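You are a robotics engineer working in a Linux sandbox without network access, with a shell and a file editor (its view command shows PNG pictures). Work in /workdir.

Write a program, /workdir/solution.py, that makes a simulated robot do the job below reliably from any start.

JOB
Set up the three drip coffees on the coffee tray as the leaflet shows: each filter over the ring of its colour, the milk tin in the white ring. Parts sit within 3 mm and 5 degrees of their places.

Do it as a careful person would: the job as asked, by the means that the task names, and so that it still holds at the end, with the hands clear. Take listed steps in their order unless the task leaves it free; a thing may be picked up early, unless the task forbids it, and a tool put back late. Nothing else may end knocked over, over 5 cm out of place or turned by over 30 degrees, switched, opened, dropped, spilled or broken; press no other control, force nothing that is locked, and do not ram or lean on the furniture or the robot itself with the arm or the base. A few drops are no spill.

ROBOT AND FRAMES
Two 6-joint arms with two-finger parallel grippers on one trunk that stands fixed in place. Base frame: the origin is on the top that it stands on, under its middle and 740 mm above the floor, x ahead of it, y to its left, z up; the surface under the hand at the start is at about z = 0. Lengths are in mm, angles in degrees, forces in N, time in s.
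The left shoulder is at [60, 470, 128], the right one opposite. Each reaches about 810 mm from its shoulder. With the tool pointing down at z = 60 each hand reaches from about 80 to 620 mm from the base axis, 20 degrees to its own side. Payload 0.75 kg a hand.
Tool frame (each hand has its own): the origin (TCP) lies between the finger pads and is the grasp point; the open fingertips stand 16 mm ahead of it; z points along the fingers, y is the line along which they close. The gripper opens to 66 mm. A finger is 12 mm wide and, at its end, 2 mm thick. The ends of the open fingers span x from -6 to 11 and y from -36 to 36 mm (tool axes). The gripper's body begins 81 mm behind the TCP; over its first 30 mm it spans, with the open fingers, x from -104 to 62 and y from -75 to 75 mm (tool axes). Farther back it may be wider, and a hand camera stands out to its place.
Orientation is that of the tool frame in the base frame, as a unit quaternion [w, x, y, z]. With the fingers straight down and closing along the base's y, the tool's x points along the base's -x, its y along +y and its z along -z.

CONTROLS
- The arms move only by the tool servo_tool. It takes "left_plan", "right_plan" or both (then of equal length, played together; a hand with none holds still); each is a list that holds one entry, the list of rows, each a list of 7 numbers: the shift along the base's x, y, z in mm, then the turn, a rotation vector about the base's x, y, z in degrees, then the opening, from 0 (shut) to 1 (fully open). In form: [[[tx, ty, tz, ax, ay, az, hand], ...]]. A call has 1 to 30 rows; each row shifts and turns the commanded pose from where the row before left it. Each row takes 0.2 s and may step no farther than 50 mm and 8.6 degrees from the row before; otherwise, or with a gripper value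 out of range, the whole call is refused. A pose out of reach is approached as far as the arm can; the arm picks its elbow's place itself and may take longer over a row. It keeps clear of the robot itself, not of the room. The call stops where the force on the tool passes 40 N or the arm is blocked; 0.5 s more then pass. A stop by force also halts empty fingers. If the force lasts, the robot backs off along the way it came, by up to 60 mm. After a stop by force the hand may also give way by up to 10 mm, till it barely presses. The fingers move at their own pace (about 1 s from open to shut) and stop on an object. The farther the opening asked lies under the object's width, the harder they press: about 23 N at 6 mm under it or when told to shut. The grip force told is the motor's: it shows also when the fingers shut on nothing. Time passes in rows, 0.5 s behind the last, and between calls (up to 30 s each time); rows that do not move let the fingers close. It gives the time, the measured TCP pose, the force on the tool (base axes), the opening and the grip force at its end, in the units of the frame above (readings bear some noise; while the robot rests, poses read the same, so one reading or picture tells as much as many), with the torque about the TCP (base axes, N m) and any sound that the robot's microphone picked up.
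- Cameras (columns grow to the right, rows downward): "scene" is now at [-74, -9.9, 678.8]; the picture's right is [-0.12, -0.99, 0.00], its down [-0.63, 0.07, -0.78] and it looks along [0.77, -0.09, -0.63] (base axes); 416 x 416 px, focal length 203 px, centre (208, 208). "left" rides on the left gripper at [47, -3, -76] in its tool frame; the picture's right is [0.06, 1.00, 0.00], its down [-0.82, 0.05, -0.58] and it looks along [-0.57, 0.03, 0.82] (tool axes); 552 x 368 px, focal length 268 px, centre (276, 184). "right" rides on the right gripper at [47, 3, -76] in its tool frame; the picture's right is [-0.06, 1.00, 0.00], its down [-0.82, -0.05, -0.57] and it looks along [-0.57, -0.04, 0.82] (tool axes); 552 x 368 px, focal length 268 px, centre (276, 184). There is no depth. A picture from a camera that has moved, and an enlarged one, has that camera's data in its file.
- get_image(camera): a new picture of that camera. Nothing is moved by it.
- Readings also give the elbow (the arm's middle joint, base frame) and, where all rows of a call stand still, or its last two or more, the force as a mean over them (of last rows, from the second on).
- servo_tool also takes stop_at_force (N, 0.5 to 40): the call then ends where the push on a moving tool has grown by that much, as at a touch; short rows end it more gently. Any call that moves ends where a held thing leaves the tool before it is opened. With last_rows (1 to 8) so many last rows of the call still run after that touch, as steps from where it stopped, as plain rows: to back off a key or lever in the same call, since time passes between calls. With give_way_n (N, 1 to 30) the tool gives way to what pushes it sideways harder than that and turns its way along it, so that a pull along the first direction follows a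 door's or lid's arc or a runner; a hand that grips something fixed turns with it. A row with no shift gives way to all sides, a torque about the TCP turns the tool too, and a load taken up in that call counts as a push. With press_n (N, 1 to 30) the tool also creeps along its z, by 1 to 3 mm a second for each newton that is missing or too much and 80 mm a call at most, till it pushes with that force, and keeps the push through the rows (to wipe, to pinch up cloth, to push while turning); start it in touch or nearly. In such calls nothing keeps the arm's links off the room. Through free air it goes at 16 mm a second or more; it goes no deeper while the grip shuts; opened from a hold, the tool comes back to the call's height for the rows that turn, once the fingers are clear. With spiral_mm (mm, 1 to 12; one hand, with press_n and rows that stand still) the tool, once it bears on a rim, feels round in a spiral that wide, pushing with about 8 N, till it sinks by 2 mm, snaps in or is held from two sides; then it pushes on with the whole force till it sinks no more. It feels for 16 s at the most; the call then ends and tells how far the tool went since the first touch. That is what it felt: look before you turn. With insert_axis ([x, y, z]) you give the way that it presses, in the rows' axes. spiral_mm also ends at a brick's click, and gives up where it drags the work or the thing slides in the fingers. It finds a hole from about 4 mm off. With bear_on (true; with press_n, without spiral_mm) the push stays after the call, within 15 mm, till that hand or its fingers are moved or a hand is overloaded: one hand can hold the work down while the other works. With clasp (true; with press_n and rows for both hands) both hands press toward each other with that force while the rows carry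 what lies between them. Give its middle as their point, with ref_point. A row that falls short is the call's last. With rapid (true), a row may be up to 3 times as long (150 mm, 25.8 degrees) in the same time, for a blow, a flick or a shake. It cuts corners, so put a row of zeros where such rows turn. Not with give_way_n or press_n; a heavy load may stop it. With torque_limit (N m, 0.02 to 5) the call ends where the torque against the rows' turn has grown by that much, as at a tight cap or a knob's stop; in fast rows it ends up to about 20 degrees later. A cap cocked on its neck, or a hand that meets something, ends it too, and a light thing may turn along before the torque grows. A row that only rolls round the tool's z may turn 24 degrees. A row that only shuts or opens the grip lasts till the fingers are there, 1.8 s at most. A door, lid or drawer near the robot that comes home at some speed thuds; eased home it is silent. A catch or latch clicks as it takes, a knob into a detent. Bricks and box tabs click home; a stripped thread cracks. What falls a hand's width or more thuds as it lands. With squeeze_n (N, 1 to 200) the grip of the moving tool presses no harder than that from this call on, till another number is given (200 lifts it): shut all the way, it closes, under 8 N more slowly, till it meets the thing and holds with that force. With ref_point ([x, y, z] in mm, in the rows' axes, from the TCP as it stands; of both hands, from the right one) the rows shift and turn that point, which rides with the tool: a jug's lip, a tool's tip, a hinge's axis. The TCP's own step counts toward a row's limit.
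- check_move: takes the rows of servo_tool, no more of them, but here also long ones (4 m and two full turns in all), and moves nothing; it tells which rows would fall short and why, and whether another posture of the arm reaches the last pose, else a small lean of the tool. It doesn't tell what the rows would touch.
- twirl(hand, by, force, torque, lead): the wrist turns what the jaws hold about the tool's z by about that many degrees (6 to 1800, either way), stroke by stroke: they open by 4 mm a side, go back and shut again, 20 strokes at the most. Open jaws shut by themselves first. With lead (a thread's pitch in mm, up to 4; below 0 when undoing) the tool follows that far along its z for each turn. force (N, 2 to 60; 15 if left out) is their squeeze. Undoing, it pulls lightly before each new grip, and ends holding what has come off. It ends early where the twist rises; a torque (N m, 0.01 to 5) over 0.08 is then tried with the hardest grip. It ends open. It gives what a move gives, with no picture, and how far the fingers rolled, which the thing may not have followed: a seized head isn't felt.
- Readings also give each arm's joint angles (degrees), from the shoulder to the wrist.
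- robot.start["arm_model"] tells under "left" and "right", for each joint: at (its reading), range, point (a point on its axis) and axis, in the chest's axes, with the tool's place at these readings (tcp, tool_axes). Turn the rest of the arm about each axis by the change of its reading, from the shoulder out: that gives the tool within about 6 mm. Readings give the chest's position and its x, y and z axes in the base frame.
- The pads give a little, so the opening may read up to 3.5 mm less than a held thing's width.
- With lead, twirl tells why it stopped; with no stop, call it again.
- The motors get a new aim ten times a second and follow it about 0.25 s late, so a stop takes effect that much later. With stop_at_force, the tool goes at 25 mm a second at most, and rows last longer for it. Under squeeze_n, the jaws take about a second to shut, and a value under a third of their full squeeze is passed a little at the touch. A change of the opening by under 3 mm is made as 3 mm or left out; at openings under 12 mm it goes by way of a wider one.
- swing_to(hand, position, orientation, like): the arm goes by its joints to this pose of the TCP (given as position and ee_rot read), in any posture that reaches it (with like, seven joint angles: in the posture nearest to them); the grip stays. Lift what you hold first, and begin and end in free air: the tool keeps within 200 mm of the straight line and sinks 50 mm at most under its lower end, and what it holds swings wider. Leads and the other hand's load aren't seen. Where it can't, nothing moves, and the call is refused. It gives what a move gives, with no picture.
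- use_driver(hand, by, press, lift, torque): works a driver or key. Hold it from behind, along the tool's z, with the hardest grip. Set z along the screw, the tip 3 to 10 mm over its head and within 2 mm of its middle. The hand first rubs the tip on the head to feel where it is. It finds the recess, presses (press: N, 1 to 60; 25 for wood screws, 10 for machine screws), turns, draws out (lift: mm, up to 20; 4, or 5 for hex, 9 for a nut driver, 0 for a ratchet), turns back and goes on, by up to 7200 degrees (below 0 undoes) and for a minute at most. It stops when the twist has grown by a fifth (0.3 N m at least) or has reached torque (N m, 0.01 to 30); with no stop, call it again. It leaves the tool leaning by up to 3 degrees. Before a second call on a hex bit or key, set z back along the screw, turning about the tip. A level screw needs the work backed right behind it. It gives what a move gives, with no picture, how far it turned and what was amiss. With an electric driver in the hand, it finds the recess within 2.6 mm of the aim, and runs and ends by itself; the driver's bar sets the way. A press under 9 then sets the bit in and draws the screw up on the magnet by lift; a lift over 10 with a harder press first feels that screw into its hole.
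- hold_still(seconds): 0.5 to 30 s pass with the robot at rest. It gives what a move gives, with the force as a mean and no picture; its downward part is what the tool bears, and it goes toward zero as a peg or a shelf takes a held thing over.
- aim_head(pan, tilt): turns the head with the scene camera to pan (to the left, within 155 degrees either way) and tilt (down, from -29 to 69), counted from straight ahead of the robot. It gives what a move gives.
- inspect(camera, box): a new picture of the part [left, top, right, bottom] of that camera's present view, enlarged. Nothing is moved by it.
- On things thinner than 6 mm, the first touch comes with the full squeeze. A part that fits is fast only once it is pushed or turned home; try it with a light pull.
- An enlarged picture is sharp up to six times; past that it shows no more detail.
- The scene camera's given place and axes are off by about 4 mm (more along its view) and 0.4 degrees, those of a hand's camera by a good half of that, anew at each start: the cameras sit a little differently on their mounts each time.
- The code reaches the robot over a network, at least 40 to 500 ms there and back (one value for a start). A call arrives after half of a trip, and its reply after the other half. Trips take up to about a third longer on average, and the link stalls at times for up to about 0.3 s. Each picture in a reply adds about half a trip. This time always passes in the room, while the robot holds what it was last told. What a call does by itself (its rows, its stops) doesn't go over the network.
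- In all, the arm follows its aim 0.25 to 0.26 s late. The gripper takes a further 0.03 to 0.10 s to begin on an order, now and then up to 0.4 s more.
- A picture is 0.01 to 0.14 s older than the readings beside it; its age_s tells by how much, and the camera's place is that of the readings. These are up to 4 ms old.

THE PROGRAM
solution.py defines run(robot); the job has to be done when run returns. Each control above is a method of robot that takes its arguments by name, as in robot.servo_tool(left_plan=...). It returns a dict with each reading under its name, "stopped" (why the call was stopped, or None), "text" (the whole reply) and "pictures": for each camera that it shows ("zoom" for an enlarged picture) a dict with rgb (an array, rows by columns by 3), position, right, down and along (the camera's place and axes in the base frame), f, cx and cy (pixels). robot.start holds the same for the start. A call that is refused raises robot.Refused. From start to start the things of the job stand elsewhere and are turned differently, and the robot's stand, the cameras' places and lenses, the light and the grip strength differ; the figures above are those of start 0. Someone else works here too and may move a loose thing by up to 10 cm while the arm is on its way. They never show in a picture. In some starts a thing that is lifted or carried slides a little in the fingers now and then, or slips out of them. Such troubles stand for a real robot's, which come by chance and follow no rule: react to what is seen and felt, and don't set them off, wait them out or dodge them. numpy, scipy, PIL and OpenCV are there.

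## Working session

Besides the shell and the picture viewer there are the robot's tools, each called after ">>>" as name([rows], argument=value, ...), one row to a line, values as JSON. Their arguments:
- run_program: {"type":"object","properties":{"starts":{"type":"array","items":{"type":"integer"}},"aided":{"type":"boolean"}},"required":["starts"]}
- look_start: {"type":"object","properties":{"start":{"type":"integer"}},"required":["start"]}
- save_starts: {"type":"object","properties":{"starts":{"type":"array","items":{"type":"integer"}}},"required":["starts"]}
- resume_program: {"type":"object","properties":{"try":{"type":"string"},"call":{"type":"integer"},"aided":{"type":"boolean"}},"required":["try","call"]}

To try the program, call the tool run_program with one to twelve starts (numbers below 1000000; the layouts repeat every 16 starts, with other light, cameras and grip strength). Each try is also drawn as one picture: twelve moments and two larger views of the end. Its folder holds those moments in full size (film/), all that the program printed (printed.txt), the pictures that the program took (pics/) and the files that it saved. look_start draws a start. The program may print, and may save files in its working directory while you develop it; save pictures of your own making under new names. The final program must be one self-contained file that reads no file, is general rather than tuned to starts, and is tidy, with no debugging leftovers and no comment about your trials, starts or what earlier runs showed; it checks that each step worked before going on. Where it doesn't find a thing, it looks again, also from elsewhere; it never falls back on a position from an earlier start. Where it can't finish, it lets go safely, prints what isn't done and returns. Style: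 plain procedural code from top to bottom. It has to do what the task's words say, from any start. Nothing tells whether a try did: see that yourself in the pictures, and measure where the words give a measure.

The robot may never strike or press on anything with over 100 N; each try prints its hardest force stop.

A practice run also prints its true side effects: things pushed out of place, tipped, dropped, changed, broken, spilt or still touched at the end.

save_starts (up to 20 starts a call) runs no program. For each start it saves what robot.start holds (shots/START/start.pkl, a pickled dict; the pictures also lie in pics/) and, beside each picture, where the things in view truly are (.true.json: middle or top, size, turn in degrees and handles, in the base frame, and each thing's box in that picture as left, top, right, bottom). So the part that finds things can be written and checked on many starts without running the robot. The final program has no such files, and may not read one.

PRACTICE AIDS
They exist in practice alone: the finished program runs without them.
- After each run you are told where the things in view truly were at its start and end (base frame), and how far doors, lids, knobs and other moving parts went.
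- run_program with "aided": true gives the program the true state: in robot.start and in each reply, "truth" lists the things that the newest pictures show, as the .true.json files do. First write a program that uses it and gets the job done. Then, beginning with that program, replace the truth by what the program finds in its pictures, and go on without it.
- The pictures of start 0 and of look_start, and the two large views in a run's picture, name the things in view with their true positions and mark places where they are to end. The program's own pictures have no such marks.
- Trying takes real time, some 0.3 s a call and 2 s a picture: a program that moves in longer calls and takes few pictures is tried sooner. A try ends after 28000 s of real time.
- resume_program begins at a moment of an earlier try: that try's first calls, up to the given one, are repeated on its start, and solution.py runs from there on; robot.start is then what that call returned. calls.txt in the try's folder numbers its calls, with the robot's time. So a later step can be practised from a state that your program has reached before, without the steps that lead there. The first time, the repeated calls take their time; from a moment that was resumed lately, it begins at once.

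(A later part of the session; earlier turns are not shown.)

```bash
cd /workdir; cat src/f_plan.py
```

```text
# ---------------------------------------------------------------- planning

# For each kind: how low the fingertips go on it, the top and the width of what they
# pinch, and how far the fingers open to take it and to let it go.
GRIPS = {"glass": (65, 80, 57.5, 66, 66), "tin": (35, 52, 50, 66, 62),
         "plate": (10, 17, 56, 66, 66), "chamber": (47, 62, 57, 66, 66),
         "disc": (23.5, 32, 12.8, 34, 18), "lid": (18, 29, 15, 36, 28)}
# The same for a fallen part, which is taken from the side, round its body or its rim.
SIDE_GRIPS = {"glass": (45, 70, 56, 66, 66), "tin": (20, 45, 50, 66, 66),
              "chamber": (19, 42, 57, 66, 66), "disc": (-10.5, 40, 48, 62, 62),
              "lid": (-5, 40, 59.5, 66, 66)}
# For each kind: what it sits in, its height over that part's underside, how deep it dips
# in, and how far from that part's middle it may be aimed.
SEATS = {"tin": ("ring", 0, 12, 0), "glass": ("ring", 0, 12, 0), "plate": ("glass", 73.5, 6.5, 1.5),
         "chamber": ("plate", 8.5, 8.5, 0.9), "disc": ("chamber", 22, 40, 0.5),
         "lid": ("chamber", 56, 6, 0.7)}
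STEPS = [("tin", "glass"), ("plate",), ("chamber",), ("disc",), ("lid",)]
LEANS = np.array([0, 8, 14, 19, 24, 28, 32, 36, 40, 44, 48, 52, 56, 60, 64, 68]) * DEG
SIDE_LEANS = np.array([72, 80, 88, 96, 104, 120, 136, 152, 168]) * DEG
SWERVES = np.arange(-96, 97, 12) * DEG
BACK_OFF, LIFT, HOVER = 50.0, 16.0, 10.0
SPARE_REACH, AMPLE_ROOM = 7.0, 16.0
EXTRA_MOVE, AWKWARD = 3.0, 12.0


def distance_map(profile):
    """The distance from a part over (height + 100, radius), at two cells a millimetre."""
    free = np.ones((560, 280), np.uint8)
    cv2.fillPoly(free, [np.int32(np.rint(np.array(profile) * 2 + [0, 200]))], 0)
    return cv2.distanceTransform(free, cv2.DIST_L2, cv2.DIST_MASK_PRECISE) / 2


DISTANCES = {kind: distance_map(shape["solid"]) for kind, shape in SHAPES.items()}


def clearance(points, margins, parts, blocks=()):
    """For each row of points, the least distance to the parts and blocks, less the margins."""
    shape, points = points.shape[:2], points.reshape(-1, 3)
    margins = np.tile(margins, shape[0])
    gaps = margins + AMPLE_ROOM
    for planes in blocks:
        gaps = np.minimum(gaps, (planes[:, :3] @ points.T + planes[:, 3:]).max(0))
    beyond = np.sum(points ** 2, 1) - (gaps.clip(0) + 52) ** 2
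    for part in parts:
        middle = middle_of(part)
        near = np.flatnonzero(beyond + middle @ middle < points @ (2 * middle))
        for kind, origin, axes in pieces_of(part) if len(near) else []:
            local = (points[near] - origin) @ axes
            row = np.clip(2 * local[:, 2] + 200.5, 0, 559).astype(int)
            column = np.minimum(2 * np.hypot(local[:, 0], local[:, 1]) + 0.5, 279).astype(int)
            gaps[near] = np.minimum(gaps[near], DISTANCES[kind][row, column])
    return (gaps - margins).reshape(shape).min(1)


def ground_of(world):
    """The table, the robot's own feet, the mat and the tray, as blocks."""
    mat = slab(*[(z, MAT_FROM[0], MAT_TO[0], MAT_FROM[1], MAT_TO[1]) for z in (0, -50)])
    tray = slab(*[(z, -TRAY_HALF, TRAY_HALF, -TRAY_HALF, TRAY_HALF) for z in (0, -50)])
    stands = [planes_of(box_corners(foot - [half, half, 200], foot + [half, half, 0]))
              for foot, half in ((SHOULDER["left"] - 40 * UP, 90), (SHOULDER["right"] - 40 * UP, 90), (POST_TOP, 60))]
    return [np.array([[0, 0, 1.0, 0]])] + stands + [
        placed_planes(planes_of(corners), world[name]["p"], world[name]["R"])
        for name, corners in (("mat", mat), ("tray", tray))]


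def robot_points(hand, poses, opening, load=None):
    """Points on the arm and its load at each pose, and the room that each point needs."""
    load = np.zeros((0, 3)) if load is None else load
    finger = FINGER_SKIN + [0, opening / 2, 0]
    finger_margin = 1 + np.clip(-10 - FINGER_SKIN[:, 2], 0, 50) / 10
    tool = np.vstack([finger, finger * [1, -1, 1], GRIPPER_SKIN, load])
    margins = np.r_[finger_margin, finger_margin, np.full(len(GRIPPER_SKIN), 7.0), np.zeros(len(load)),
                    np.full(10, 18.0), np.linspace(52, 36, 10)]
    shares = np.linspace(0, 1, 10)[:, None]
    points = []
    for position, axes in poses:
        q, _ = inverse(hand, position, axes)
        beam = about_z(q[0]) @ about_y(q[1])[:, 2] * UPPER_ARM
        shoulder, elbow, wrist = forward(hand, q)[3][1:4]
        points.append(np.vstack([tool @ axes.T + position, shoulder + (0.3 + 0.7 * shares) * beam,
                                 elbow + shares * (wrist - elbow)]))
    return np.array(points), margins


def heading_of(hand, position):
    return np.arctan2(position[1] - SHOULDER[hand][1], position[0] - SHOULDER[hand][0])


def yaw_of(axes):
    return np.arctan2(axes[1, 0], axes[0, 0])


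def aligning(start, end):
    """The least turn that takes one direction to another."""
    hinge = np.cross(start, end)
    return turn(unit(hinge) * np.arctan2(np.linalg.norm(hinge), start @ end))


def shifted(pose, shift):
    return pose[0] + shift, pose[1]


def backed_off(pose, distance):
    return shifted(pose, -distance * pose[1][:, 2])


def grip_of(part, lean):
    return (SIDE_GRIPS if lean > LEANS[-1] else GRIPS)[part["kind"]]


def gripping(part, lean, azimuth):
    """The tool's pose that pinches the part in the middle of the pads.

    The lean and the azimuth count as if the part stood upright.
    """
    low, top = grip_of(part, lean)[:2]
    pad = PAD @ pointing(0, lean).T
    height = low - pad[:, 2].min()
    ahead = pad[pad[:, 2] + height < top, 0].mean()
    frame = aligning(UP, part["R"][:, 2]) @ about_z(azimuth)
    return part["p"] + frame @ [-ahead, 0, height], frame @ pointing(0, lean)


def hold_of(pose, part):
    """The part's place and axes in the tool's frame."""
    return (part["p"] - pose[0]) @ pose[1], pose[1].T @ part["R"]


def pose_cost(hand, pose, rise, opening, touching, others, world):
    """How awkward it is to work at this pose, from above and from behind; None if it can't be."""
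    poses = [backed_off(pose, share * BACK_OFF) for share in (0, 0.2, 0.5, 1)] + [shifted(pose, rise * UP)]
    reach = min(reach_left(hand, poses[k]) for k in (4, 0, 3))
    if reach < SPARE_REACH:
        return None
    points, margins = robot_points(hand, poses, opening)
    snug = clearance(points[:3], margins, touching, world["ground"]).min()
    if snug < 0 and clearance(points[:3], margins / 2, touching, world["ground"]).min() < 0:
        return None
    room = clearance(points, margins, others, [world["leaflet"]]).min()
    if room < 2:
        return None
    return max(0, 14 - room) ** 2 / 15 + max(0, 45 - reach) ** 2 / 220 + 6 * max(0, -snug)


def tipping(goal, lean):
    """How far a part that is held very much from the side is tipped as it meets the mat."""
    if goal.get("seat") or is_fallen(goal):
        return 0
    return max(0, lean - (60 if HEIGHT[goal["kind"]] > 40 else 52) * DEG)


def setting_down(goal, lean, azimuth):
    """The part as it is let go at the goal. Leaning fingers reach less deep into a chamber."""
    if goal["kind"] == "disc" and goal.get("seat"):
        return dict(goal, p=goal["p"] + UP * np.interp(lean / DEG, [14, 24, 44, 56], [0, 2.5, 9, 13]))
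    tipped = tipping(goal, lean)
    return dict(goal, p=goal["p"] + UP * FOOT * np.sin(tipped),
                R=turn(about_z(azimuth)[:, 1] * tipped) @ goal["R"])


def depth_of(part):
    """How deep a part dips into what it sits in."""
    return SEATS[part["kind"]][2] if part.get("seat") else 0


def likeness(move, hand, lean, take):
    """One for the same grip as in that move, falling to zero for a quite different one."""
    apart = np.hypot(lean - move["lean"], (take - move["take"]) / 2)
    return (hand == move["hand"]) * np.exp(-(apart / (12 * DEG)) ** 2)


def upright_grips(part, goal, hand):
    """Ways to hold a standing part, as (effort, lean, azimuth to take it, azimuth to put it)."""
    farthest = max(np.linalg.norm((body["p"] - SHOULDER[hand])[:2]) for body in (part, goal))
    first, second = heading_of(hand, part["p"]), heading_of(hand, goal["p"])
    for lean, swerve in itertools.product(LEANS, SWERVES):
        if farthest > 600 + 215 * np.sin(lean + tilt_of(part)):
            continue
        fall = setting_down(goal, lean, 0)["p"][2] - goal["p"][2]
        turned = first + swerve + yaw_of(goal["R"]) - yaw_of(part["R"]) - second
        for last in [(turned + np.pi / 2) % np.pi - np.pi / 2] if part["kind"] == "chamber" else SWERVES[3:-3]:
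            effort = (8 + 10 * lean ** 2) * lean ** 2 + 2.5 * swerve ** 2 + 6 * last ** 2 + fall
            yield effort, lean, first + swerve, second + last


def side_grips(part, goal, hand):
    """The same for a fallen part, to stand it on the mat or to lay it down elsewhere."""
    most_tipping = (30 if HEIGHT[part["kind"]] > 40 else 53) * DEG
    for lean, roll in itertools.product(SIDE_LEANS, SWERVES[4:-4]):
        if goal.get("seat") or tipping(goal, lean) > most_tipping:
            continue
        effort = 10 * tipping(goal, lean) + 4 * (lean - tilt_of(part)) ** 2 + 6 * roll ** 2
        if is_fallen(goal):
            yield effort, lean, top_heading(part) + roll, top_heading(goal) + roll
        else:
            for last in SWERVES[4:-4:2]:
                yield effort + 6 * last ** 2, lean, top_heading(part) + roll, heading_of(hand, goal["p"]) + last


def moves_for(world, part, goal, others, hands=HANDS):
    """The ways for one hand to take the part to the goal, from the easiest on."""
    seat, under = goal.get("seat"), [other for other in others if other is part.get("seat")]
    near_goal = [other for other in others if other is not seat]
    near_part = [other for other in others if other is not part.get("seat")]
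    grips = [(effort + 8 * sum(likeness(move, hand, lean, take) for move in part.get("failed", [])),
              hand, lean, take, put) for hand in hands
             for effort, lean, take, put in (side_grips if is_fallen(part) else upright_grips)(part, goal, hand)]
    costs, ready = {}, []
    for effort, hand, lean, take, put in sorted(grips) + [(np.inf,) + (None,) * 4]:
        ready.sort(key=lambda move: move["cost"])
        while ready and ready[0]["cost"] <= effort:
            yield ready.pop(0)
        if hand is None:
            break
        _, _, _, wide, release = grip_of(part, lean)
        landed = setting_down(goal, lean, put)
        rise = HOVER + max(0, goal["p"][2] + depth_of(goal) - landed["p"][2])
        if ("put", hand, lean, put) not in costs:
            costs["put", hand, lean, put] = pose_cost(
                hand, gripping(landed, lean, put), rise, release,
                [landed] + [seat] * (seat is not None), near_goal, world)
        if costs["put", hand, lean, put] is None:
            continue
        if ("take", hand, lean, take) not in costs:
            costs["take", hand, lean, take] = pose_cost(
                hand, gripping(part, lean, take), LIFT + depth_of(part), wide, [part] + under, near_part, world)
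        if costs["take", hand, lean, take] is not None:
            cost = effort + costs["put", hand, lean, put] + costs["take", hand, lean, take]
            ready.append({"cost": cost, "hand": hand, "lean": lean, "take": take, "put": put,
                          "part": part, "goal": landed, "rise": rise})


def lean_and_roll(hand, pose):
    """The tool's heading from the shoulder, its lean as a turn seen from there, and its roll."""
    heading = heading_of(hand, pose[0])
    axes = about_z(-heading) @ pose[1]
    lean = aligning(-UP, axes[:, 2])
    return np.r_[heading, turn_of(lean), yaw_of(lean.T @ axes @ pointing(0, 0).T)]


def poses_between(hand, start, end, shares):
    """Poses on the straight way; the tool turns the way that the wrist can follow."""
    first, last = lean_and_roll(hand, start), lean_and_roll(hand, end)
    return [(start[0] + share * (end[0] - start[0]), about_z(angles[0]) @ turn(angles[1:4]) @ pointing(angles[4], 0))
            for share, angles in zip(shares, first + np.outer(shares, last - first))]


def distance_between(start, end):
    """The way from pose to pose, with a degree of turn counted as four millimetres."""
    return max(np.linalg.norm(end[0] - start[0]),
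               4 * np.linalg.norm(turn_of(end[1] @ start[1].T)) / DEG)


def raised(hand, pose, height, drawn_in):
    """The pose lifted to a height, and drawn in as far as it must be to stay in reach."""
    inward = -about_z(heading_of(hand, pose[0]))[:, 0]
    pose = shifted(pose, max(0, height - pose[0][2]) * UP + drawn_in * inward)
    for _ in range(12):
        missing = SPARE_REACH - inverse(hand, *pose)[1]
        if missing <= 0:
            break
        pose = shifted(pose, (missing + 2) * inward)
    return pose


def route(world, hand, start, end, opening, obstacles, load=None):
    """The corners of a low way from pose to pose that keeps clear of things, or None."""
    blocks = world["ground"] + [world["leaflet"]]
    ends = clearance(*robot_points(hand, [start, end], opening, load), obstacles, blocks)
    for wanted, drawn_in, height in itertools.product((14, 7), (0, 60), range(30, 330, 20)):
        if height < min(start[0][2], end[0][2]) - 20:
            continue
        corners = [start, raised(hand, start, height, drawn_in), raised(hand, end, height, drawn_in), end]
        poses = [pose for a, b in zip(corners, corners[1:]) for pose in poses_between(
            hand, a, b, np.linspace(0, 1, int(distance_between(a, b) / 14) + 2)[1:])]
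        if min(reach_left(hand, pose) for pose in poses) < min(4, reach_left(hand, start)):
            continue
        places = np.array([pose[0] for pose in poses])
        needed = np.minimum(ends[0] - 1 + 0.25 * np.linalg.norm(places - start[0], axis=1),
                            ends[1] - 1 + 0.25 * np.linalg.norm(places - end[0], axis=1))
        room = clearance(*robot_points(hand, poses, opening, load), obstacles, blocks)
        if (room >= np.minimum(needed, wanted)).all():
            return corners[1:]
    return None


def load_of(part, hold):
    return skin_of_part(part) @ hold[1].T + hold[0]


def can_carry(world, move, others):
    """Whether there is a way from the lifted part to the place over its goal."""
    taking = gripping(move["part"], move["lean"], move["take"])
    putting = gripping(move["goal"], move["lean"], move["put"])
    load = load_of(move["part"], hold_of(taking, move["part"]))
    return route(world, move["hand"], shifted(taking, (LIFT + depth_of(move["part"])) * UP),
                 shifted(putting, move["rise"] * UP), grip_of(move["part"], move["lean"])[2], others, load) is not None


def best_move(world, part, goal, others, hands=HANDS):
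    for move in itertools.islice(moves_for(world, part, goal, others, hands), 0, 24, 3):
        if can_carry(world, move, others):
            return move
    return None


def placed_part(world, kind, ring):
    """The part of this kind that is set up over the ring, or the ring itself."""
    if kind == "ring":
        return world["rings"][ring]
    return next((part for part in world["parts"]
                 if part["kind"] == kind and part.get("ring") == ring), None)


def rings_for(kind):
    return ("white",) if kind == "tin" else COLOURS


def goal_of(world, kind, ring):
    """Where a part of this kind belongs over the ring, by what stands there so far."""
    below, height, _, play = SEATS[kind]
    seat = placed_part(world, below, ring) or goal_of(world, below, ring)
    inward = (world["rings"][ring]["p"] - seat["p"]) * [1, 1, 0]
    place = seat["p"] + height * UP + unit(inward) * min(play, np.linalg.norm(inward))
    goal = new_part(kind, None, place, world["tray"]["R"] @ about_z(np.pi / 2))
    return dict(goal, seat=seat, ring=ring, handles=True)


def open_goals(world, kinds):
    return [goal_of(world, kind, ring) for kind in kinds for ring in rings_for(kind)
            if placed_part(world, kind, ring) is None]


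def foreseen(world, part, goal):
    """What will stand around when the part's turn comes, at the most."""
    step = next(k for k, kinds in enumerate(STEPS) if part["kind"] in kinds)
    earlier = sum(STEPS[:step], ())
    staying = [other for other in standing(world, part)
               if other["kind"] not in earlier or other.get("ring")]
    coming = [other for other in open_goals(world, earlier + STEPS[step])
              if other["ring"] != goal["ring"] or other["kind"] not in (goal["kind"], goal["seat"]["kind"])]
    return staying + coming


def later_cost(world, part, goal, hands=HANDS):
    """The cost of taking the part straight to its goal when its turn comes."""
    move = best_move(world, part, goal, foreseen(world, part, goal), hands)
    return np.inf if move is None else move["cost"]


def known_cost(world, part, goal):
    costs = part.setdefault("costs", {})
    if goal["ring"] not in costs:
        costs[goal["ring"]] = later_cost(world, part, goal)
    return costs[goal["ring"]]


def pairings(world, kind):
    """The loose parts of a kind, each with its goal and the cost of taking it straight there."""
    parts = [part for part in world["parts"] if part["kind"] == kind and not part.get("ring")]
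    goals = open_goals(world, [kind])
    costs = {(i, j): known_cost(world, part, goal) for i, part in enumerate(parts)
             for j, goal in enumerate(goals) if part["colour"] in (None, goal["ring"])}
    orders = [list(enumerate(order)) for order in itertools.permutations(range(len(goals)), len(parts))]
    best = min((order for order in orders if all(pair in costs for pair in order)), default=[],
               key=lambda order: sum(min(costs[i, j], 30) + 0.002 * np.linalg.norm(
                   parts[i]["p"] - goals[j]["p"]) for i, j in order))
    return [(parts[i], goals[j], costs[i, j]) for i, j in sorted(best, key=lambda pair: pair[1])]


def room_at(world, part, spot):
    """The free room around the part if it stood at the spot."""
    size = 40 if part["kind"] == "chamber" else RADIUS[part["kind"]]
    return min(np.linalg.norm((spot - middle_of(other))[:2]) - RADIUS[other["kind"]]
               for other in world["parts"] + [dict(part, p=np.full(3, 1e4))] if other is not part) - size


def free_spots(world, part):
    """Level places on the mat with room around them, each with the room that it has."""
    mat, tray = world["mat"], world["tray"]
    spots = []
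    for x, y in itertools.product(np.arange(MAT_FROM[0] + FOOT + 8, MAT_TO[0] - FOOT - 6, 18),
                                  np.arange(MAT_FROM[1] + FOOT + 8, MAT_TO[1] - FOOT - 6, 18)):
        spot = mat["p"] + mat["R"] @ [x, y, 0]
        off_tray = np.maximum(np.abs((spot - tray["p"]) @ tray["R"])[:2] - TRAY_HALF, 0)
        room = min(np.linalg.norm(off_tray) - RADIUS[part["kind"]], room_at(world, part, spot))
        if room > 8:
            spots.append((spot, room))
    return spots


def stretch(hand, place):
    """A rough cost of working that far from the shoulder."""
    return (max(0, np.linalg.norm((place - SHOULDER[hand])[:2]) - 540) / 70) ** 2


def stop_at(part, spot, hand, goal):
    """The part as it should stand at a spot for this hand to take it on to the goal."""
    swing = heading_of(hand, spot) - heading_of(hand, goal["p"])
    return dict(part, p=np.array(spot), R=about_z(swing) @ goal["R"], seat=None, ring=None)


def parking_move(world, part, goal):
    """A move to a spot on the mat from which the part can later be taken to its goal."""
    guesses = [(min(stretch(first, part["p"]) + stretch(first, spot) for first in HANDS)
                + 2 * stretch(second, spot) + 2 * stretch(second, goal["p"])
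                + max(0, 35 - room) / 6 + np.linalg.norm(spot - part["p"]) / 300, second, tuple(spot), room)
               for spot, room in free_spots(world, part) for second in HANDS]
    tried, found = [], []
    for _, second, spot, room in sorted(guesses):
        if len(tried) == 14 or len(found) == 3:
            break
        if any(hand == second and np.hypot(spot[0] - x, spot[1] - y) < 40 for hand, x, y, _ in tried):
            continue
        tried.append((second, *spot))
        stop = stop_at(part, spot, second, goal)
        move = best_move(world, part, stop, standing(world, part))
        then = dict(world, parts=[stop] + [other for other in world["parts"] if other is not part])
        if move and (onward := later_cost(then, stop, goal, [second])) < np.inf:
            found.append(dict(move, cost=move["cost"] + max(0, 25 - room) / 6 + EXTRA_MOVE + onward))
    return min(found, key=lambda move: move["cost"], default=None)


def passing_move(world, part, goal):
    """A move to a spot that both hands reach, from which the other hand can park the part."""
    spots = sorted(free_spots(world, part), key=lambda pair: max(0, 35 - pair[1]) / 6 + sum(
        stretch(hand, pair[0]) for hand in HANDS))
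    spots = [spot for spot, _ in spots[:9:4]]
    if room_at(world, part, world["tray"]["p"]) > 20:
        spots.insert(0, world["tray"]["p"])
    second = min(HANDS, key=lambda hand: stretch(hand, goal["p"]))
    for spot in spots:
        stop = stop_at(part, spot, second, goal)
        move = best_move(world, part, stop, standing(world, part))
        then = dict(world, parts=[stop] + [other for other in world["parts"] if other is not part])
        if move and (onward := parking_move(then, stop, goal)):
            return dict(move, cost=move["cost"] + EXTRA_MOVE + onward["cost"])
    return None


def fetching_move(world, part, goal, cost):
    """A first move that makes the part's way to its goal cheaper than the given cost, or None."""
    best = None
    for search in (parking_move, passing_move):
        move = search(world, part, goal) if cost > AWKWARD else None
        if move and move["cost"] < cost:
            best, cost = move, move["cost"]
    return best


def clearing_move(world, part):
    """A move that takes one of the part's neighbours to a roomy spot farther from it."""
    neighbours = sorted((other for other in world["parts"] if other is not part and not other.get("ring")),
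                        key=lambda other: np.linalg.norm(other["p"] - part["p"]))
    for other in neighbours[:3]:
        apart = np.linalg.norm(other["p"] - part["p"])
        spots = sorted((pair for pair in free_spots(world, other)
                        if np.linalg.norm(pair[0] - part["p"]) > apart + 50),
                       key=lambda pair: np.linalg.norm(pair[0] - other["p"]) / 40 - min(pair[1], 35) / 4)
        for spot, _ in spots[:12:4] if apart < 160 else []:
            stop = dict(other, p=spot, R=about_z(yaw_of(other["R"])), seat=None, ring=None)
            if move := best_move(world, other, stop, standing(world, other)):
                return move
    return None


def next_move(world):
    """The next move: setting a part right, fetching one that lies badly, or the leaflet's next part."""
    for part in world["parts"]:
        if part.pop("again", False):
            goal = goal_of(world, part["kind"], part["ring"])
            if move := best_move(world, part, goal, standing(world, part)):
                return move
    kinds = next((kinds for kinds in STEPS if open_goals(world, kinds)), None)
    if kinds is None:
        return None
    pairs = [pair for step in STEPS for kind in step for pair in pairings(world, kind)]
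    for part, goal, _ in pairs:
        if (is_fallen(part) or part["p"][2] > TRAY_TOP - 5) and (move := parking_move(world, part, goal)):
            return move
    for part, goal, cost in pairs:
        if "weighed" not in part["costs"]:
            if move := fetching_move(world, part, goal, cost):
                return move
            part["costs"]["weighed"] = True
    due = [(part, goal) for part, goal, _ in pairs if part["kind"] in kinds]
    for part, goal in due:
        if move := best_move(world, part, goal, standing(world, part)):
            return move
    for part, goal in due:
        if move := fetching_move(world, part, goal, np.inf) or clearing_move(world, part):
            return move
    return None
```

```bash
cd /workdir; cat src/g_motion.py src/h_look.py
```

```text
# ---------------------------------------------------------------- moving an arm

# The hand lies off its reading by: joint offsets, sag of four joints per N m, shift and
# tilt of the shoulder, shift and tilt of the tool, and a rest that holds only nearby.
ERROR_SIZES = np.r_[np.array([1, 1, 1, 2, 2, 3, 0.3, 0.5, 2, 2]) * DEG, 6, 6, 3, 0.5 * DEG, 0.5 * DEG,
                    0.7, 0.7, 0.7, 0.3 * DEG, 0.3 * DEG, [0.5] * 3, [0.12 * DEG] * 3]
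NEARBY = slice(20, 26)
# A joint rests off its command by a sag, and by friction against its last motion.
SAG_PER_TORQUE = np.array([0, -0.18, -0.13, -1.6, -1.0, 0]) * DEG
FRICTION = np.array([0.33, 0.15, 0, 0, 0.1, 0.2]) * DEG
FRICTION_PER_TORQUE = np.array([0, 0.09, 0.135, 0, 0, 0]) * DEG
MOST_LEAD = np.array([0.8, 0.8, 2.0, 0.8, 2.0, 0.8]) * DEG
SQUEEZE = 16
NUDGE = 4.0


def new_arm(hand, reply):
    arm = {"hand": hand, "errors": np.zeros(len(ERROR_SIZES)), "spread": np.diag(ERROR_SIZES ** 2),
           "directions": np.zeros(6), "lead": np.zeros(6), "opening": FULL_OPENING, "held": None,
           "looked_from": np.zeros(3)}
    note_reading(arm, reply)
    return arm


def note_reading(arm, reply):
    hand = arm["hand"]
    w, x, y, z = reply[hand + "_ee_rot"]
    arm["read"] = np.array(reply[hand + "_position"], float), Rotation.from_quat([x, y, z, w]).as_matrix()
    arm["q"] = inverse(hand, *arm["read"])[0]
    arm["width"] = reply[hand + "_opening"]
    arm["posture"] = list(reply[hand + "_joint angles"])


def true_pose(hand, q, errors):
    """Where the tool truly is at these joint readings."""
    sag = np.r_[0, errors[6:10], 0] * gravity_torques(hand, q)
    position, axes = forward(hand, q + errors[:6] + sag)[:2]
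    tilt = turn([*errors[13:15], 0])
    position = tilt @ (position + axes @ errors[15:18] - SHOULDER[hand]) + SHOULDER[hand]
    return (position + errors[10:13] + errors[20:23],
            turn(errors[23:]) @ tilt @ axes @ turn([*errors[18:20], 0]))


def pose_of(arm):
    return true_pose(arm["hand"], arm["q"], arm["errors"])


def twist_between(start, end):
    return np.r_[end[0] - start[0], turn_of(end[1] @ start[1].T)]


def joints_for(arm, pose):
    """The readings at which the tool truly takes the pose; short of reach it leans more."""
    hand, aim = arm["hand"], pose
    for _ in range(3):
        q = inverse(hand, *aim)[0]
        read, true = forward(hand, q), true_pose(hand, q, arm["errors"])
        aim = read[0] + pose[0] - true[0], pose[1] @ true[1].T @ read[1]
    return inverse(hand, *leaned(hand, aim, 2))[0]


def lag_of(arm, q, directions):
    """How far the commands lead the joints when these come in the given directions."""
    torques = gravity_torques(arm["hand"], q)
    return SAG_PER_TORQUE * torques + directions * (FRICTION + FRICTION_PER_TORQUE * np.abs(torques))


def command_for(arm, q, directions):
    command = q + lag_of(arm, q, directions) + arm["lead"]
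    command[2] = max(command[2], LOWEST[2])
    return forward(arm["hand"], command)[:2]


def swing(robot, arm, command):
    """Moves the arm by its joints, which also makes its commanded pose known."""
    x, y, z, w = Rotation.from_matrix(command[1]).as_quat().tolist()
    try:
        note_reading(arm, robot.swing_to(hand=arm["hand"], position=command[0].tolist(),
                                         orientation=[w, x, y, z], like=arm["posture"]))
    except robot.Refused:
        command = arm["read"]
    arm["command"] = command


def send(robot, arm, commands):
    """Plays commanded poses as rows. Returns whether they ran without a stop."""
    rows = []
    for command in commands:
        twist = twist_between(arm["command"], command) / [1, 1, 1, DEG, DEG, DEG]
        count = int(max(np.linalg.norm(twist[:3]) / 48, np.linalg.norm(twist[3:]) / 8.4)) + 1
        rows += [[*(twist / count).tolist(), arm["opening"] / FULL_OPENING]] * count
        arm["command"] = command
    for first in range(0, len(rows), 30):
        reply = robot.servo_tool(**{arm["hand"] + "_plan": [rows[first:first + 30]]}, squeeze_n=SQUEEZE)
        note_reading(arm, reply)
        if reply["stopped"]:
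            arm["directions"], arm["lead"] = np.zeros(6), np.zeros(6)
            swing(robot, arm, command_for(arm, arm["q"], 0))
            return False
    return True


def set_opening(robot, arm, opening):
    arm["opening"] = opening
    return send(robot, arm, [arm["command"]] * 2)


def follow(robot, arm, corners):
    """Takes the tool along straight legs, each begun and ended slowly."""
    pose, q, commands = pose_of(arm), arm["q"], []
    arm["lead"] = np.zeros(6)
    for corner in corners:
        way = distance_between(pose, corner)
        times = np.linspace(0, 1, int(min(27, 2 + way / 40 + 0.7 * np.sqrt(way))) + 1)
        shares = times ** 2 * (3 - 2 * times)
        path = np.array([q] + [joints_for(arm, each)
                               for each in poses_between(arm["hand"], pose, corner, shares[1:])])
        directions = np.clip(np.diff(path, axis=0) / np.diff(shares)[:, None] / (0.04 * DEG), -1, 1)
        leg = [command_for(arm, q, 0.7 * directions[0])]
        leg += [command_for(arm, each, direction) for each, direction in zip(path[1:], directions)]
        if len(commands) + len(leg) > 29:
            if not send(robot, arm, commands):
                return False
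            commands = []
        pose, q, commands = corner, path[-1], commands + leg
        arm["directions"] = directions[-1]
    return send(robot, arm, commands)


def place_of(pose, point):
    return pose[0] + pose[1] @ point


def nudge(robot, arm, shift, axes, point, way):
    """A small step that shifts a point of the tool, and turns the tool toward the axes if it can.

    The wrist makes the fine corrections. The three big joints stick, so they only go on
    in the directions that the way of approach asks of them.
    """
    hand, q, last = arm["hand"], arm["q"], arm["directions"]
    position, read, joint_axes, joint_points = forward(hand, q)
    slopes = np.c_[np.cross(joint_axes, position + read @ point - joint_points), joint_axes].T
    onward = np.linalg.solve(slopes, np.r_[way, 0, 0, 0])
    allowed = np.where(np.abs(onward) > 0.04 * DEG, np.sign(onward), np.rint(last))[:3]
    low = np.r_[np.where(allowed < 0, -1, -1e-6), -1, -1, -1]
    high = np.r_[np.where(allowed > 0, 1, 1e-6), 1, 1, 1]
    weights = 1 / np.array([0.3, 0.3, 0.6, 1.5 * DEG, 1.5 * DEG, 1.0 * DEG])
    wanted = np.r_[shift, turn_of(axes @ pose_of(arm)[1].T)]
    step = lsq_linear(np.vstack([slopes * weights[:, None], np.eye(6) / (5 * DEG)]),
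                      np.r_[wanted * weights, np.zeros(6)], (low, high)).x
    lead = inverse(hand, *arm["command"])[0] - q - lag_of(arm, q, last)
    arm["lead"] = np.clip((arm["lead"] + lead) / 2, -MOST_LEAD, MOST_LEAD)
    arm["directions"] = np.where(np.abs(step) > 0.02 * DEG, np.sign(step), last)
    return send(robot, arm, [command_for(arm, q + step, arm["directions"])])


def ease_to(robot, arm, pose, point, way, tolerance, gate=0.0):
    """Feeds a point of the tool along the way to where the pose puts it, and mends its aim.

    The gate, so far before the end, is passed only when well aimed. Returns whether the
    point got there, or stuck just short of it and well past the gate.
    """
    waits, pushes, nearest, outside = 0, 0, np.inf, True
    for _ in range(30):
        miss = place_of(pose, point) - place_of(pose_of(arm), point)
        ahead = miss @ way
        aside = miss - ahead * way
        if ahead < nearest - 1:
            nearest, pushes = ahead, 0
        if outside and ahead < gate:
            waits, outside = 0, False
        advance = np.clip(ahead, 0, NUDGE)
        if ahead < 1.2 and np.linalg.norm(aside) < tolerance + max(0, -ahead - 1) / 2 + waits / 8:
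            return True
        if ahead > gate > 0 and np.linalg.norm(aside) > 1.1 + waits / 8:
            advance = min(advance, max(0, ahead - gate - 3))
        waits += advance < 1.2
        pushes += advance / NUDGE / (2 if ahead > gate + 4 > 4 else 1)
        if pushes > 4.5:
            break
        if not nudge(robot, arm, aside + advance * way, pose[1], point, way):
            return False
    return ahead < (min(gate - 2, 4) if gate else 2.5)


def travel(robot, world, arm, pose, anyhow=False):
    """Takes the hand and what it holds to a pose, over the things in between.

    With anyhow, it takes the highest way where no way keeps the usual room.
    """
    hand, held, start = arm["hand"], arm["held"], pose_of(arm)
    load = None if held is None else load_of(held, arm["hold"])
    opening = arm["width"] if held else max(arm["width"], arm["opening"])
    corners = route(world, hand, start, pose, opening, standing(world, held), load)
    if corners is None:
        if not anyhow:
            return False
        corners = [raised(hand, start, 320, 0), raised(hand, pose, 320, 0), pose]
    ways = [distance_between(a, b) for a, b in zip([start] + corners, corners)]
    return follow(robot, arm, [corner for corner, way in zip(corners[:-1], ways) if way > 1] + [pose])


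def park(robot, world, arm):
    """Takes the hand out of the way and out of the head camera's sight."""
    home = HOME[arm["hand"]], pointing(0, 0)
    for _ in range(3):
        if distance_between(pose_of(arm), home) > 50:
            travel(robot, world, arm, home, anyhow=True)


# ---------------------------------------------------------------- looking with a hand

def find_mount(arm, picture):
    """Where the hand's camera truly sits on the tool, by how it sees the open fingers."""
    view = view_of(picture)
    view["p"], view["R"] = hold_of(arm["read"], view)
    fingers = dict(new_part("fingers", None, [0, 0, 0]), lines=FINGER_LINES)
    steps = np.c_[view["R"].T * [[0.6], [0.6], [1.5]], np.zeros((3, 3))]
    twist, _ = best_twist(view, *visible_outline(view, fingers, []),
                          twist_grid((steps[0], 12), (steps[1], 12), (steps[2], 6)), np.zeros(3), 1.2)
    shift_body(view, -twist, np.zeros(3))
    share, _ = fit([(view, fingers)], [loose([view], 3, 0.3, [0, 0, 10])], [], (3, 2, 1.5))[0]
    return share, (view["p"], view["R"])


def carried(pose, hold):
    """The place and axes of something that rides with the tool."""
    return {"p": pose[0] + pose[1] @ hold[0], "R": pose[1] @ hold[1]}


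def hand_view(arm, picture):
    view = dict(view_of(picture), **carried(pose_of(arm), arm["mount"]))
    position, axes = arm["mount"]
    view["blocks"] = gripper_blocks((-position @ axes, axes.T), arm["width"], 1.5, False)
    return view


def fade_nearby_error(arm):
    """Lets go of the error that held only where the hand last looked from."""
    position = pose_of(arm)[0]
    kept = 0.95 * np.exp(-np.linalg.norm(position - arm["looked_from"]) / 150)
    arm["looked_from"] = position
    arm["errors"][NEARBY] *= kept
    arm["spread"][NEARBY] *= kept
    arm["spread"][:, NEARBY] *= kept
    arm["spread"][NEARBY, NEARBY] += (1 - kept ** 2) * np.diag(ERROR_SIZES[NEARBY] ** 2)


def error_slopes(arm):
    """How the tool's true pose changes with each of the arm's errors."""
    pose = pose_of(arm)
    return np.array([twist_between(pose, true_pose(arm["hand"], arm["q"], arm["errors"] + step)) / step.sum()
                     for step in np.diag(0.01 * ERROR_SIZES)]).T


def coarse_twist(view, sightings, parts, spread, pivot):
    """The twist of the hand, within its spread, that lays the known things on the edges."""
    outlines = [visible_outline(view, part, parts) for _, part in sightings]
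    points, tangents = (np.vstack(each) for each in zip(*outlines))
    if len(points) < 30:
        return np.zeros(6)
    sample = points[::len(points) // 60 + 1]
    slopes = np.array([(project(view, pivot + (sample - pivot) @ turn(step[3:]).T + step[:3])
                        - project(view, sample)).ravel() / 1e-4 for step in 1e-4 * np.eye(6)]).T
    root = np.linalg.cholesky(spread)
    _, sizes, ways = np.linalg.svd(slopes @ root / np.sqrt(len(sample)), full_matrices=False)
    axes = [(root @ way * 3 / count, count) for way, size, most in zip(ways, sizes, (22, 22, 5, 3))
            if (count := min(most, int(1.5 * size)))]
    if not axes:
        return np.zeros(6)
    return -best_twist(view, points, tangents, twist_grid(*axes), pivot, 1.5)[0]


def in_sight(view, parts, farthest):
    middles = np.array([middle_of(part) for part in parts])
    depths = (middles - view["p"]) @ view["R"][:, 2]
    seen = inside(view, project(view, middles), -80) & (depths > 20) & (depths < farthest)
    return [part for part, shows in zip(parts, seen) if shows]


def between_pads(part, pose):
    """The unknown for a held part: it can shift and swing along the pads, but hardly across."""
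    unknown = loose([part], [3, 0.6, 3], [1.5, 4, 1.5], pose[0] + 10 * pose[1][:, 2])
    frame = np.kron(np.eye(2), pose[1])
    unknown["prior"] = frame @ unknown["prior"] @ frame.T
    return unknown


def follow_handles(view, part, others):
    """Turns a chamber about its axis, by up to 25 degrees, till its handles lie on their edges."""
    for degrees, count in ((1.5, 16), (0.4, 6)):
        points, tangents = visible_outline(view, part, others, 1.0)
        own = np.linalg.norm(((points - part["p"]) @ part["R"])[:, :2], axis=1) > 30
        if own.sum() < 15:
            return
        twists = twist_grid((np.r_[0, 0, 0, degrees * DEG * part["R"][:, 2]], count))
        twist, score = best_twist(view, points[own], tangents[own], twists, part["p"], 1.2)
        if score < 0.2:
            return
        shift_body(part, twist, part["p"])


def find_held(view, part, pose, others):
    """Fits the held part; if it isn't where it was, searches along the pads. Returns its share."""
    share, _ = fit([(view, part)], [between_pads(part, pose)], others)[0]
    pivot, (x, y, z) = pose[0] + 10 * pose[1][:, 2], pose[1].T
    twists = twist_grid((np.r_[x, 0, 0, 0], 10), (np.r_[z, 0, 0, 0], 12), (np.r_[0, 0, 0, 2 * DEG * y], 10))
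    before = dict(part)
    for swung, enough in ((0, 0.7), (35, 0.5), (-35, 0.5)):
        if share >= enough:
            break
        trial = dict(before)
        shift_body(trial, np.r_[0, 0, 0, swung * DEG * y], pivot)
        points, tangents = visible_outline(view, trial, others)
        if len(points) > 10:
            shift_body(trial, best_twist(view, points, tangents, twists, pivot, 2.0)[0], pivot)
        better, count = fit([(view, trial)], [between_pads(trial, pose)], others)[0]
        if better > share + 0.1 and count > 30:
            part.update(p=trial["p"], R=trial["R"])
            share = better
    if part["kind"] == "chamber":
        follow_handles(view, part, others)
    return share


def find_again(view, part, others):
    """Searches a finger's width around a part's place, also for it tipped. Returns its share."""
    trial = dict(part)
    pixel = np.linalg.norm(middle_of(part) - view["p"]) / view["f"]
    for shift, degrees in ((3.0, 5.0), (1.0, 2.0)):
        points, tangents = visible_outline(view, trial, others)
        if len(points) < 20:
            return 0
        pivot = points.mean(0)
        twists = tilts_and_shifts(trial, [(shift, 4), (shift, 4), (shift, 3)], degrees, 3)
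        blur = max(1.0, round(0.6 * shift / pixel))
        shift_body(trial, best_twist(view, points, tangents, twists, pivot, blur)[0], pivot)
    share, _ = fit([(view, trial)], [loose([trial], 3, 3, pivot)], others, (3, 2, 1.5, 1.5))[0]
    if share > max(0.5, part.get("share", 0) + 0.1):
        part.update(p=trial["p"], R=trial["R"], share=share)
    return part.get("share", 0)


def look(robot, world, arm, watched=None, shift=1.0, degrees=0.2):
    """Takes a picture with the hand and learns from it where the hand truly is.

    The held part and the watched one are fitted too, the latter as far as the shift and
    the degrees allow. Both get "share", the share of their outline that was found, and
    the view that is returned gets that share for all that stands in sight. What should
    show but doesn't is marked as doubted.
    """
    fade_nearby_error(arm)
    picture = robot.get_image(camera=arm["hand"])["pictures"][arm["hand"]]
    view, pose, held = hand_view(arm, picture), pose_of(arm), arm["held"]
    riders = [view]
    if held:
        held.update(carried(pose, arm["hold"]))
        held["share"] = find_held(view, held, pose, standing(world, held))
        arm["hold"] = hold_of(pose, held)
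        riders.append(held)
    if watched:
        watched["share"] = 0
    parts = in_sight(view, standing(world, held), 650)
    if not parts:
        return dict(view, share=0)
    marks = [dict(part) for part in parts]
    slopes = error_slopes(arm)
    spread = slopes @ arm["spread"] @ slopes.T
    hand = {"bodies": riders, "pivot": pose[0], "prior": np.linalg.inv(spread)}
    sightings = [(view, mark) for mark in marks]
    hand["twist"] = coarse_twist(view, sightings, marks + riders[1:], spread, pose[0])
    for body in riders:
        shift_body(body, hand["twist"], pose[0])
    unknowns = [loose([mark], shift, degrees, mark["p"]) if part is watched
                else loose([mark], [0.5, 0.5, 0.3], 0.2, mark["p"]) for part, mark in zip(parts, marks)]
    support = fit(sightings, [hand] + unknowns, marks + riders[1:], (7, 5, 3, 2, 1.5, 1.5))
    found = sum(share * count for share, count in support) / (sum(count for _, count in support) + 20)
    if found > 0.3:
        gain = arm["spread"] @ slopes.T @ hand["prior"]
        arm["errors"] += gain @ hand["twist"]
        arm["spread"] -= gain @ (spread - hand["spread"]) @ gain.T
        for part, mark, (share, count) in zip(parts, marks, support):
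            if part is watched:
                part["share"] = share
                if share > 0.35:
                    part.update(p=mark["p"], R=mark["R"])
            elif share < 0.2 and count > 45:
                part["doubted"] = True
    if held:
        held.update(carried(pose_of(arm), arm["hold"]))
    return dict(view, share=found, **carried(pose_of(arm), arm["mount"]))


def check_place(robot, world, arm, part, shift, degrees):
    """Looks at a part at rest and corrects its place. Returns the view if it was found."""
    view = look(robot, world, arm, part, shift, degrees)
    if part["share"] < 0.6:
        find_again(view, part, standing(world, part))
    if part["kind"] == "chamber" and part["share"] > 0.4:
        if not part.get("handles"):
            turn_handles(view, part, standing(world, part))
        follow_handles(view, part, standing(world, part))
    return view if part["share"] > 0.4 else None


def overlooking(hand, place, distance, height, swerve=0):
    """A pose from which the hand's camera has the place in sight, so far out from the shoulder."""
    heading = heading_of(hand, place)
    position = SHOULDER[hand] * [1, 1, 0] + about_z(heading) @ [distance, 0, height]
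    return leaned(hand, (position, pointing(heading + swerve * DEG, max(0, distance - 400) / 4 * DEG)), 20)


def get_bearings(robot, world, arm):
    """Finds the camera's mount, then the arm's errors from two high views of the tray.

    Returns whether the hand made out the things on the table.
    """
    hand, tray = arm["hand"], world["tray"]["p"]
    own_side = tray + 0.45 * (SHOULDER[hand] - tray) * [0, 1, 0]
    best, good = -1, 0
    for place, distance, height, swerve in ((own_side, 400, 210, 0), (tray, 480, 215, 8),
                                            (tray, 440, 240, -8), (own_side, 450, 180, 0)):
        if not travel(robot, world, arm, overlooking(hand, place, distance, height, swerve)):
            continue
        if best < 0.8:
            share, mount = find_mount(arm, robot.get_image(camera=hand)["pictures"][hand])
            if share > best:
                best, arm["mount"] = share, mount
        good += look(robot, world, arm)["share"] > 0.3
        if good == 2:
            break
    return good > 0
```

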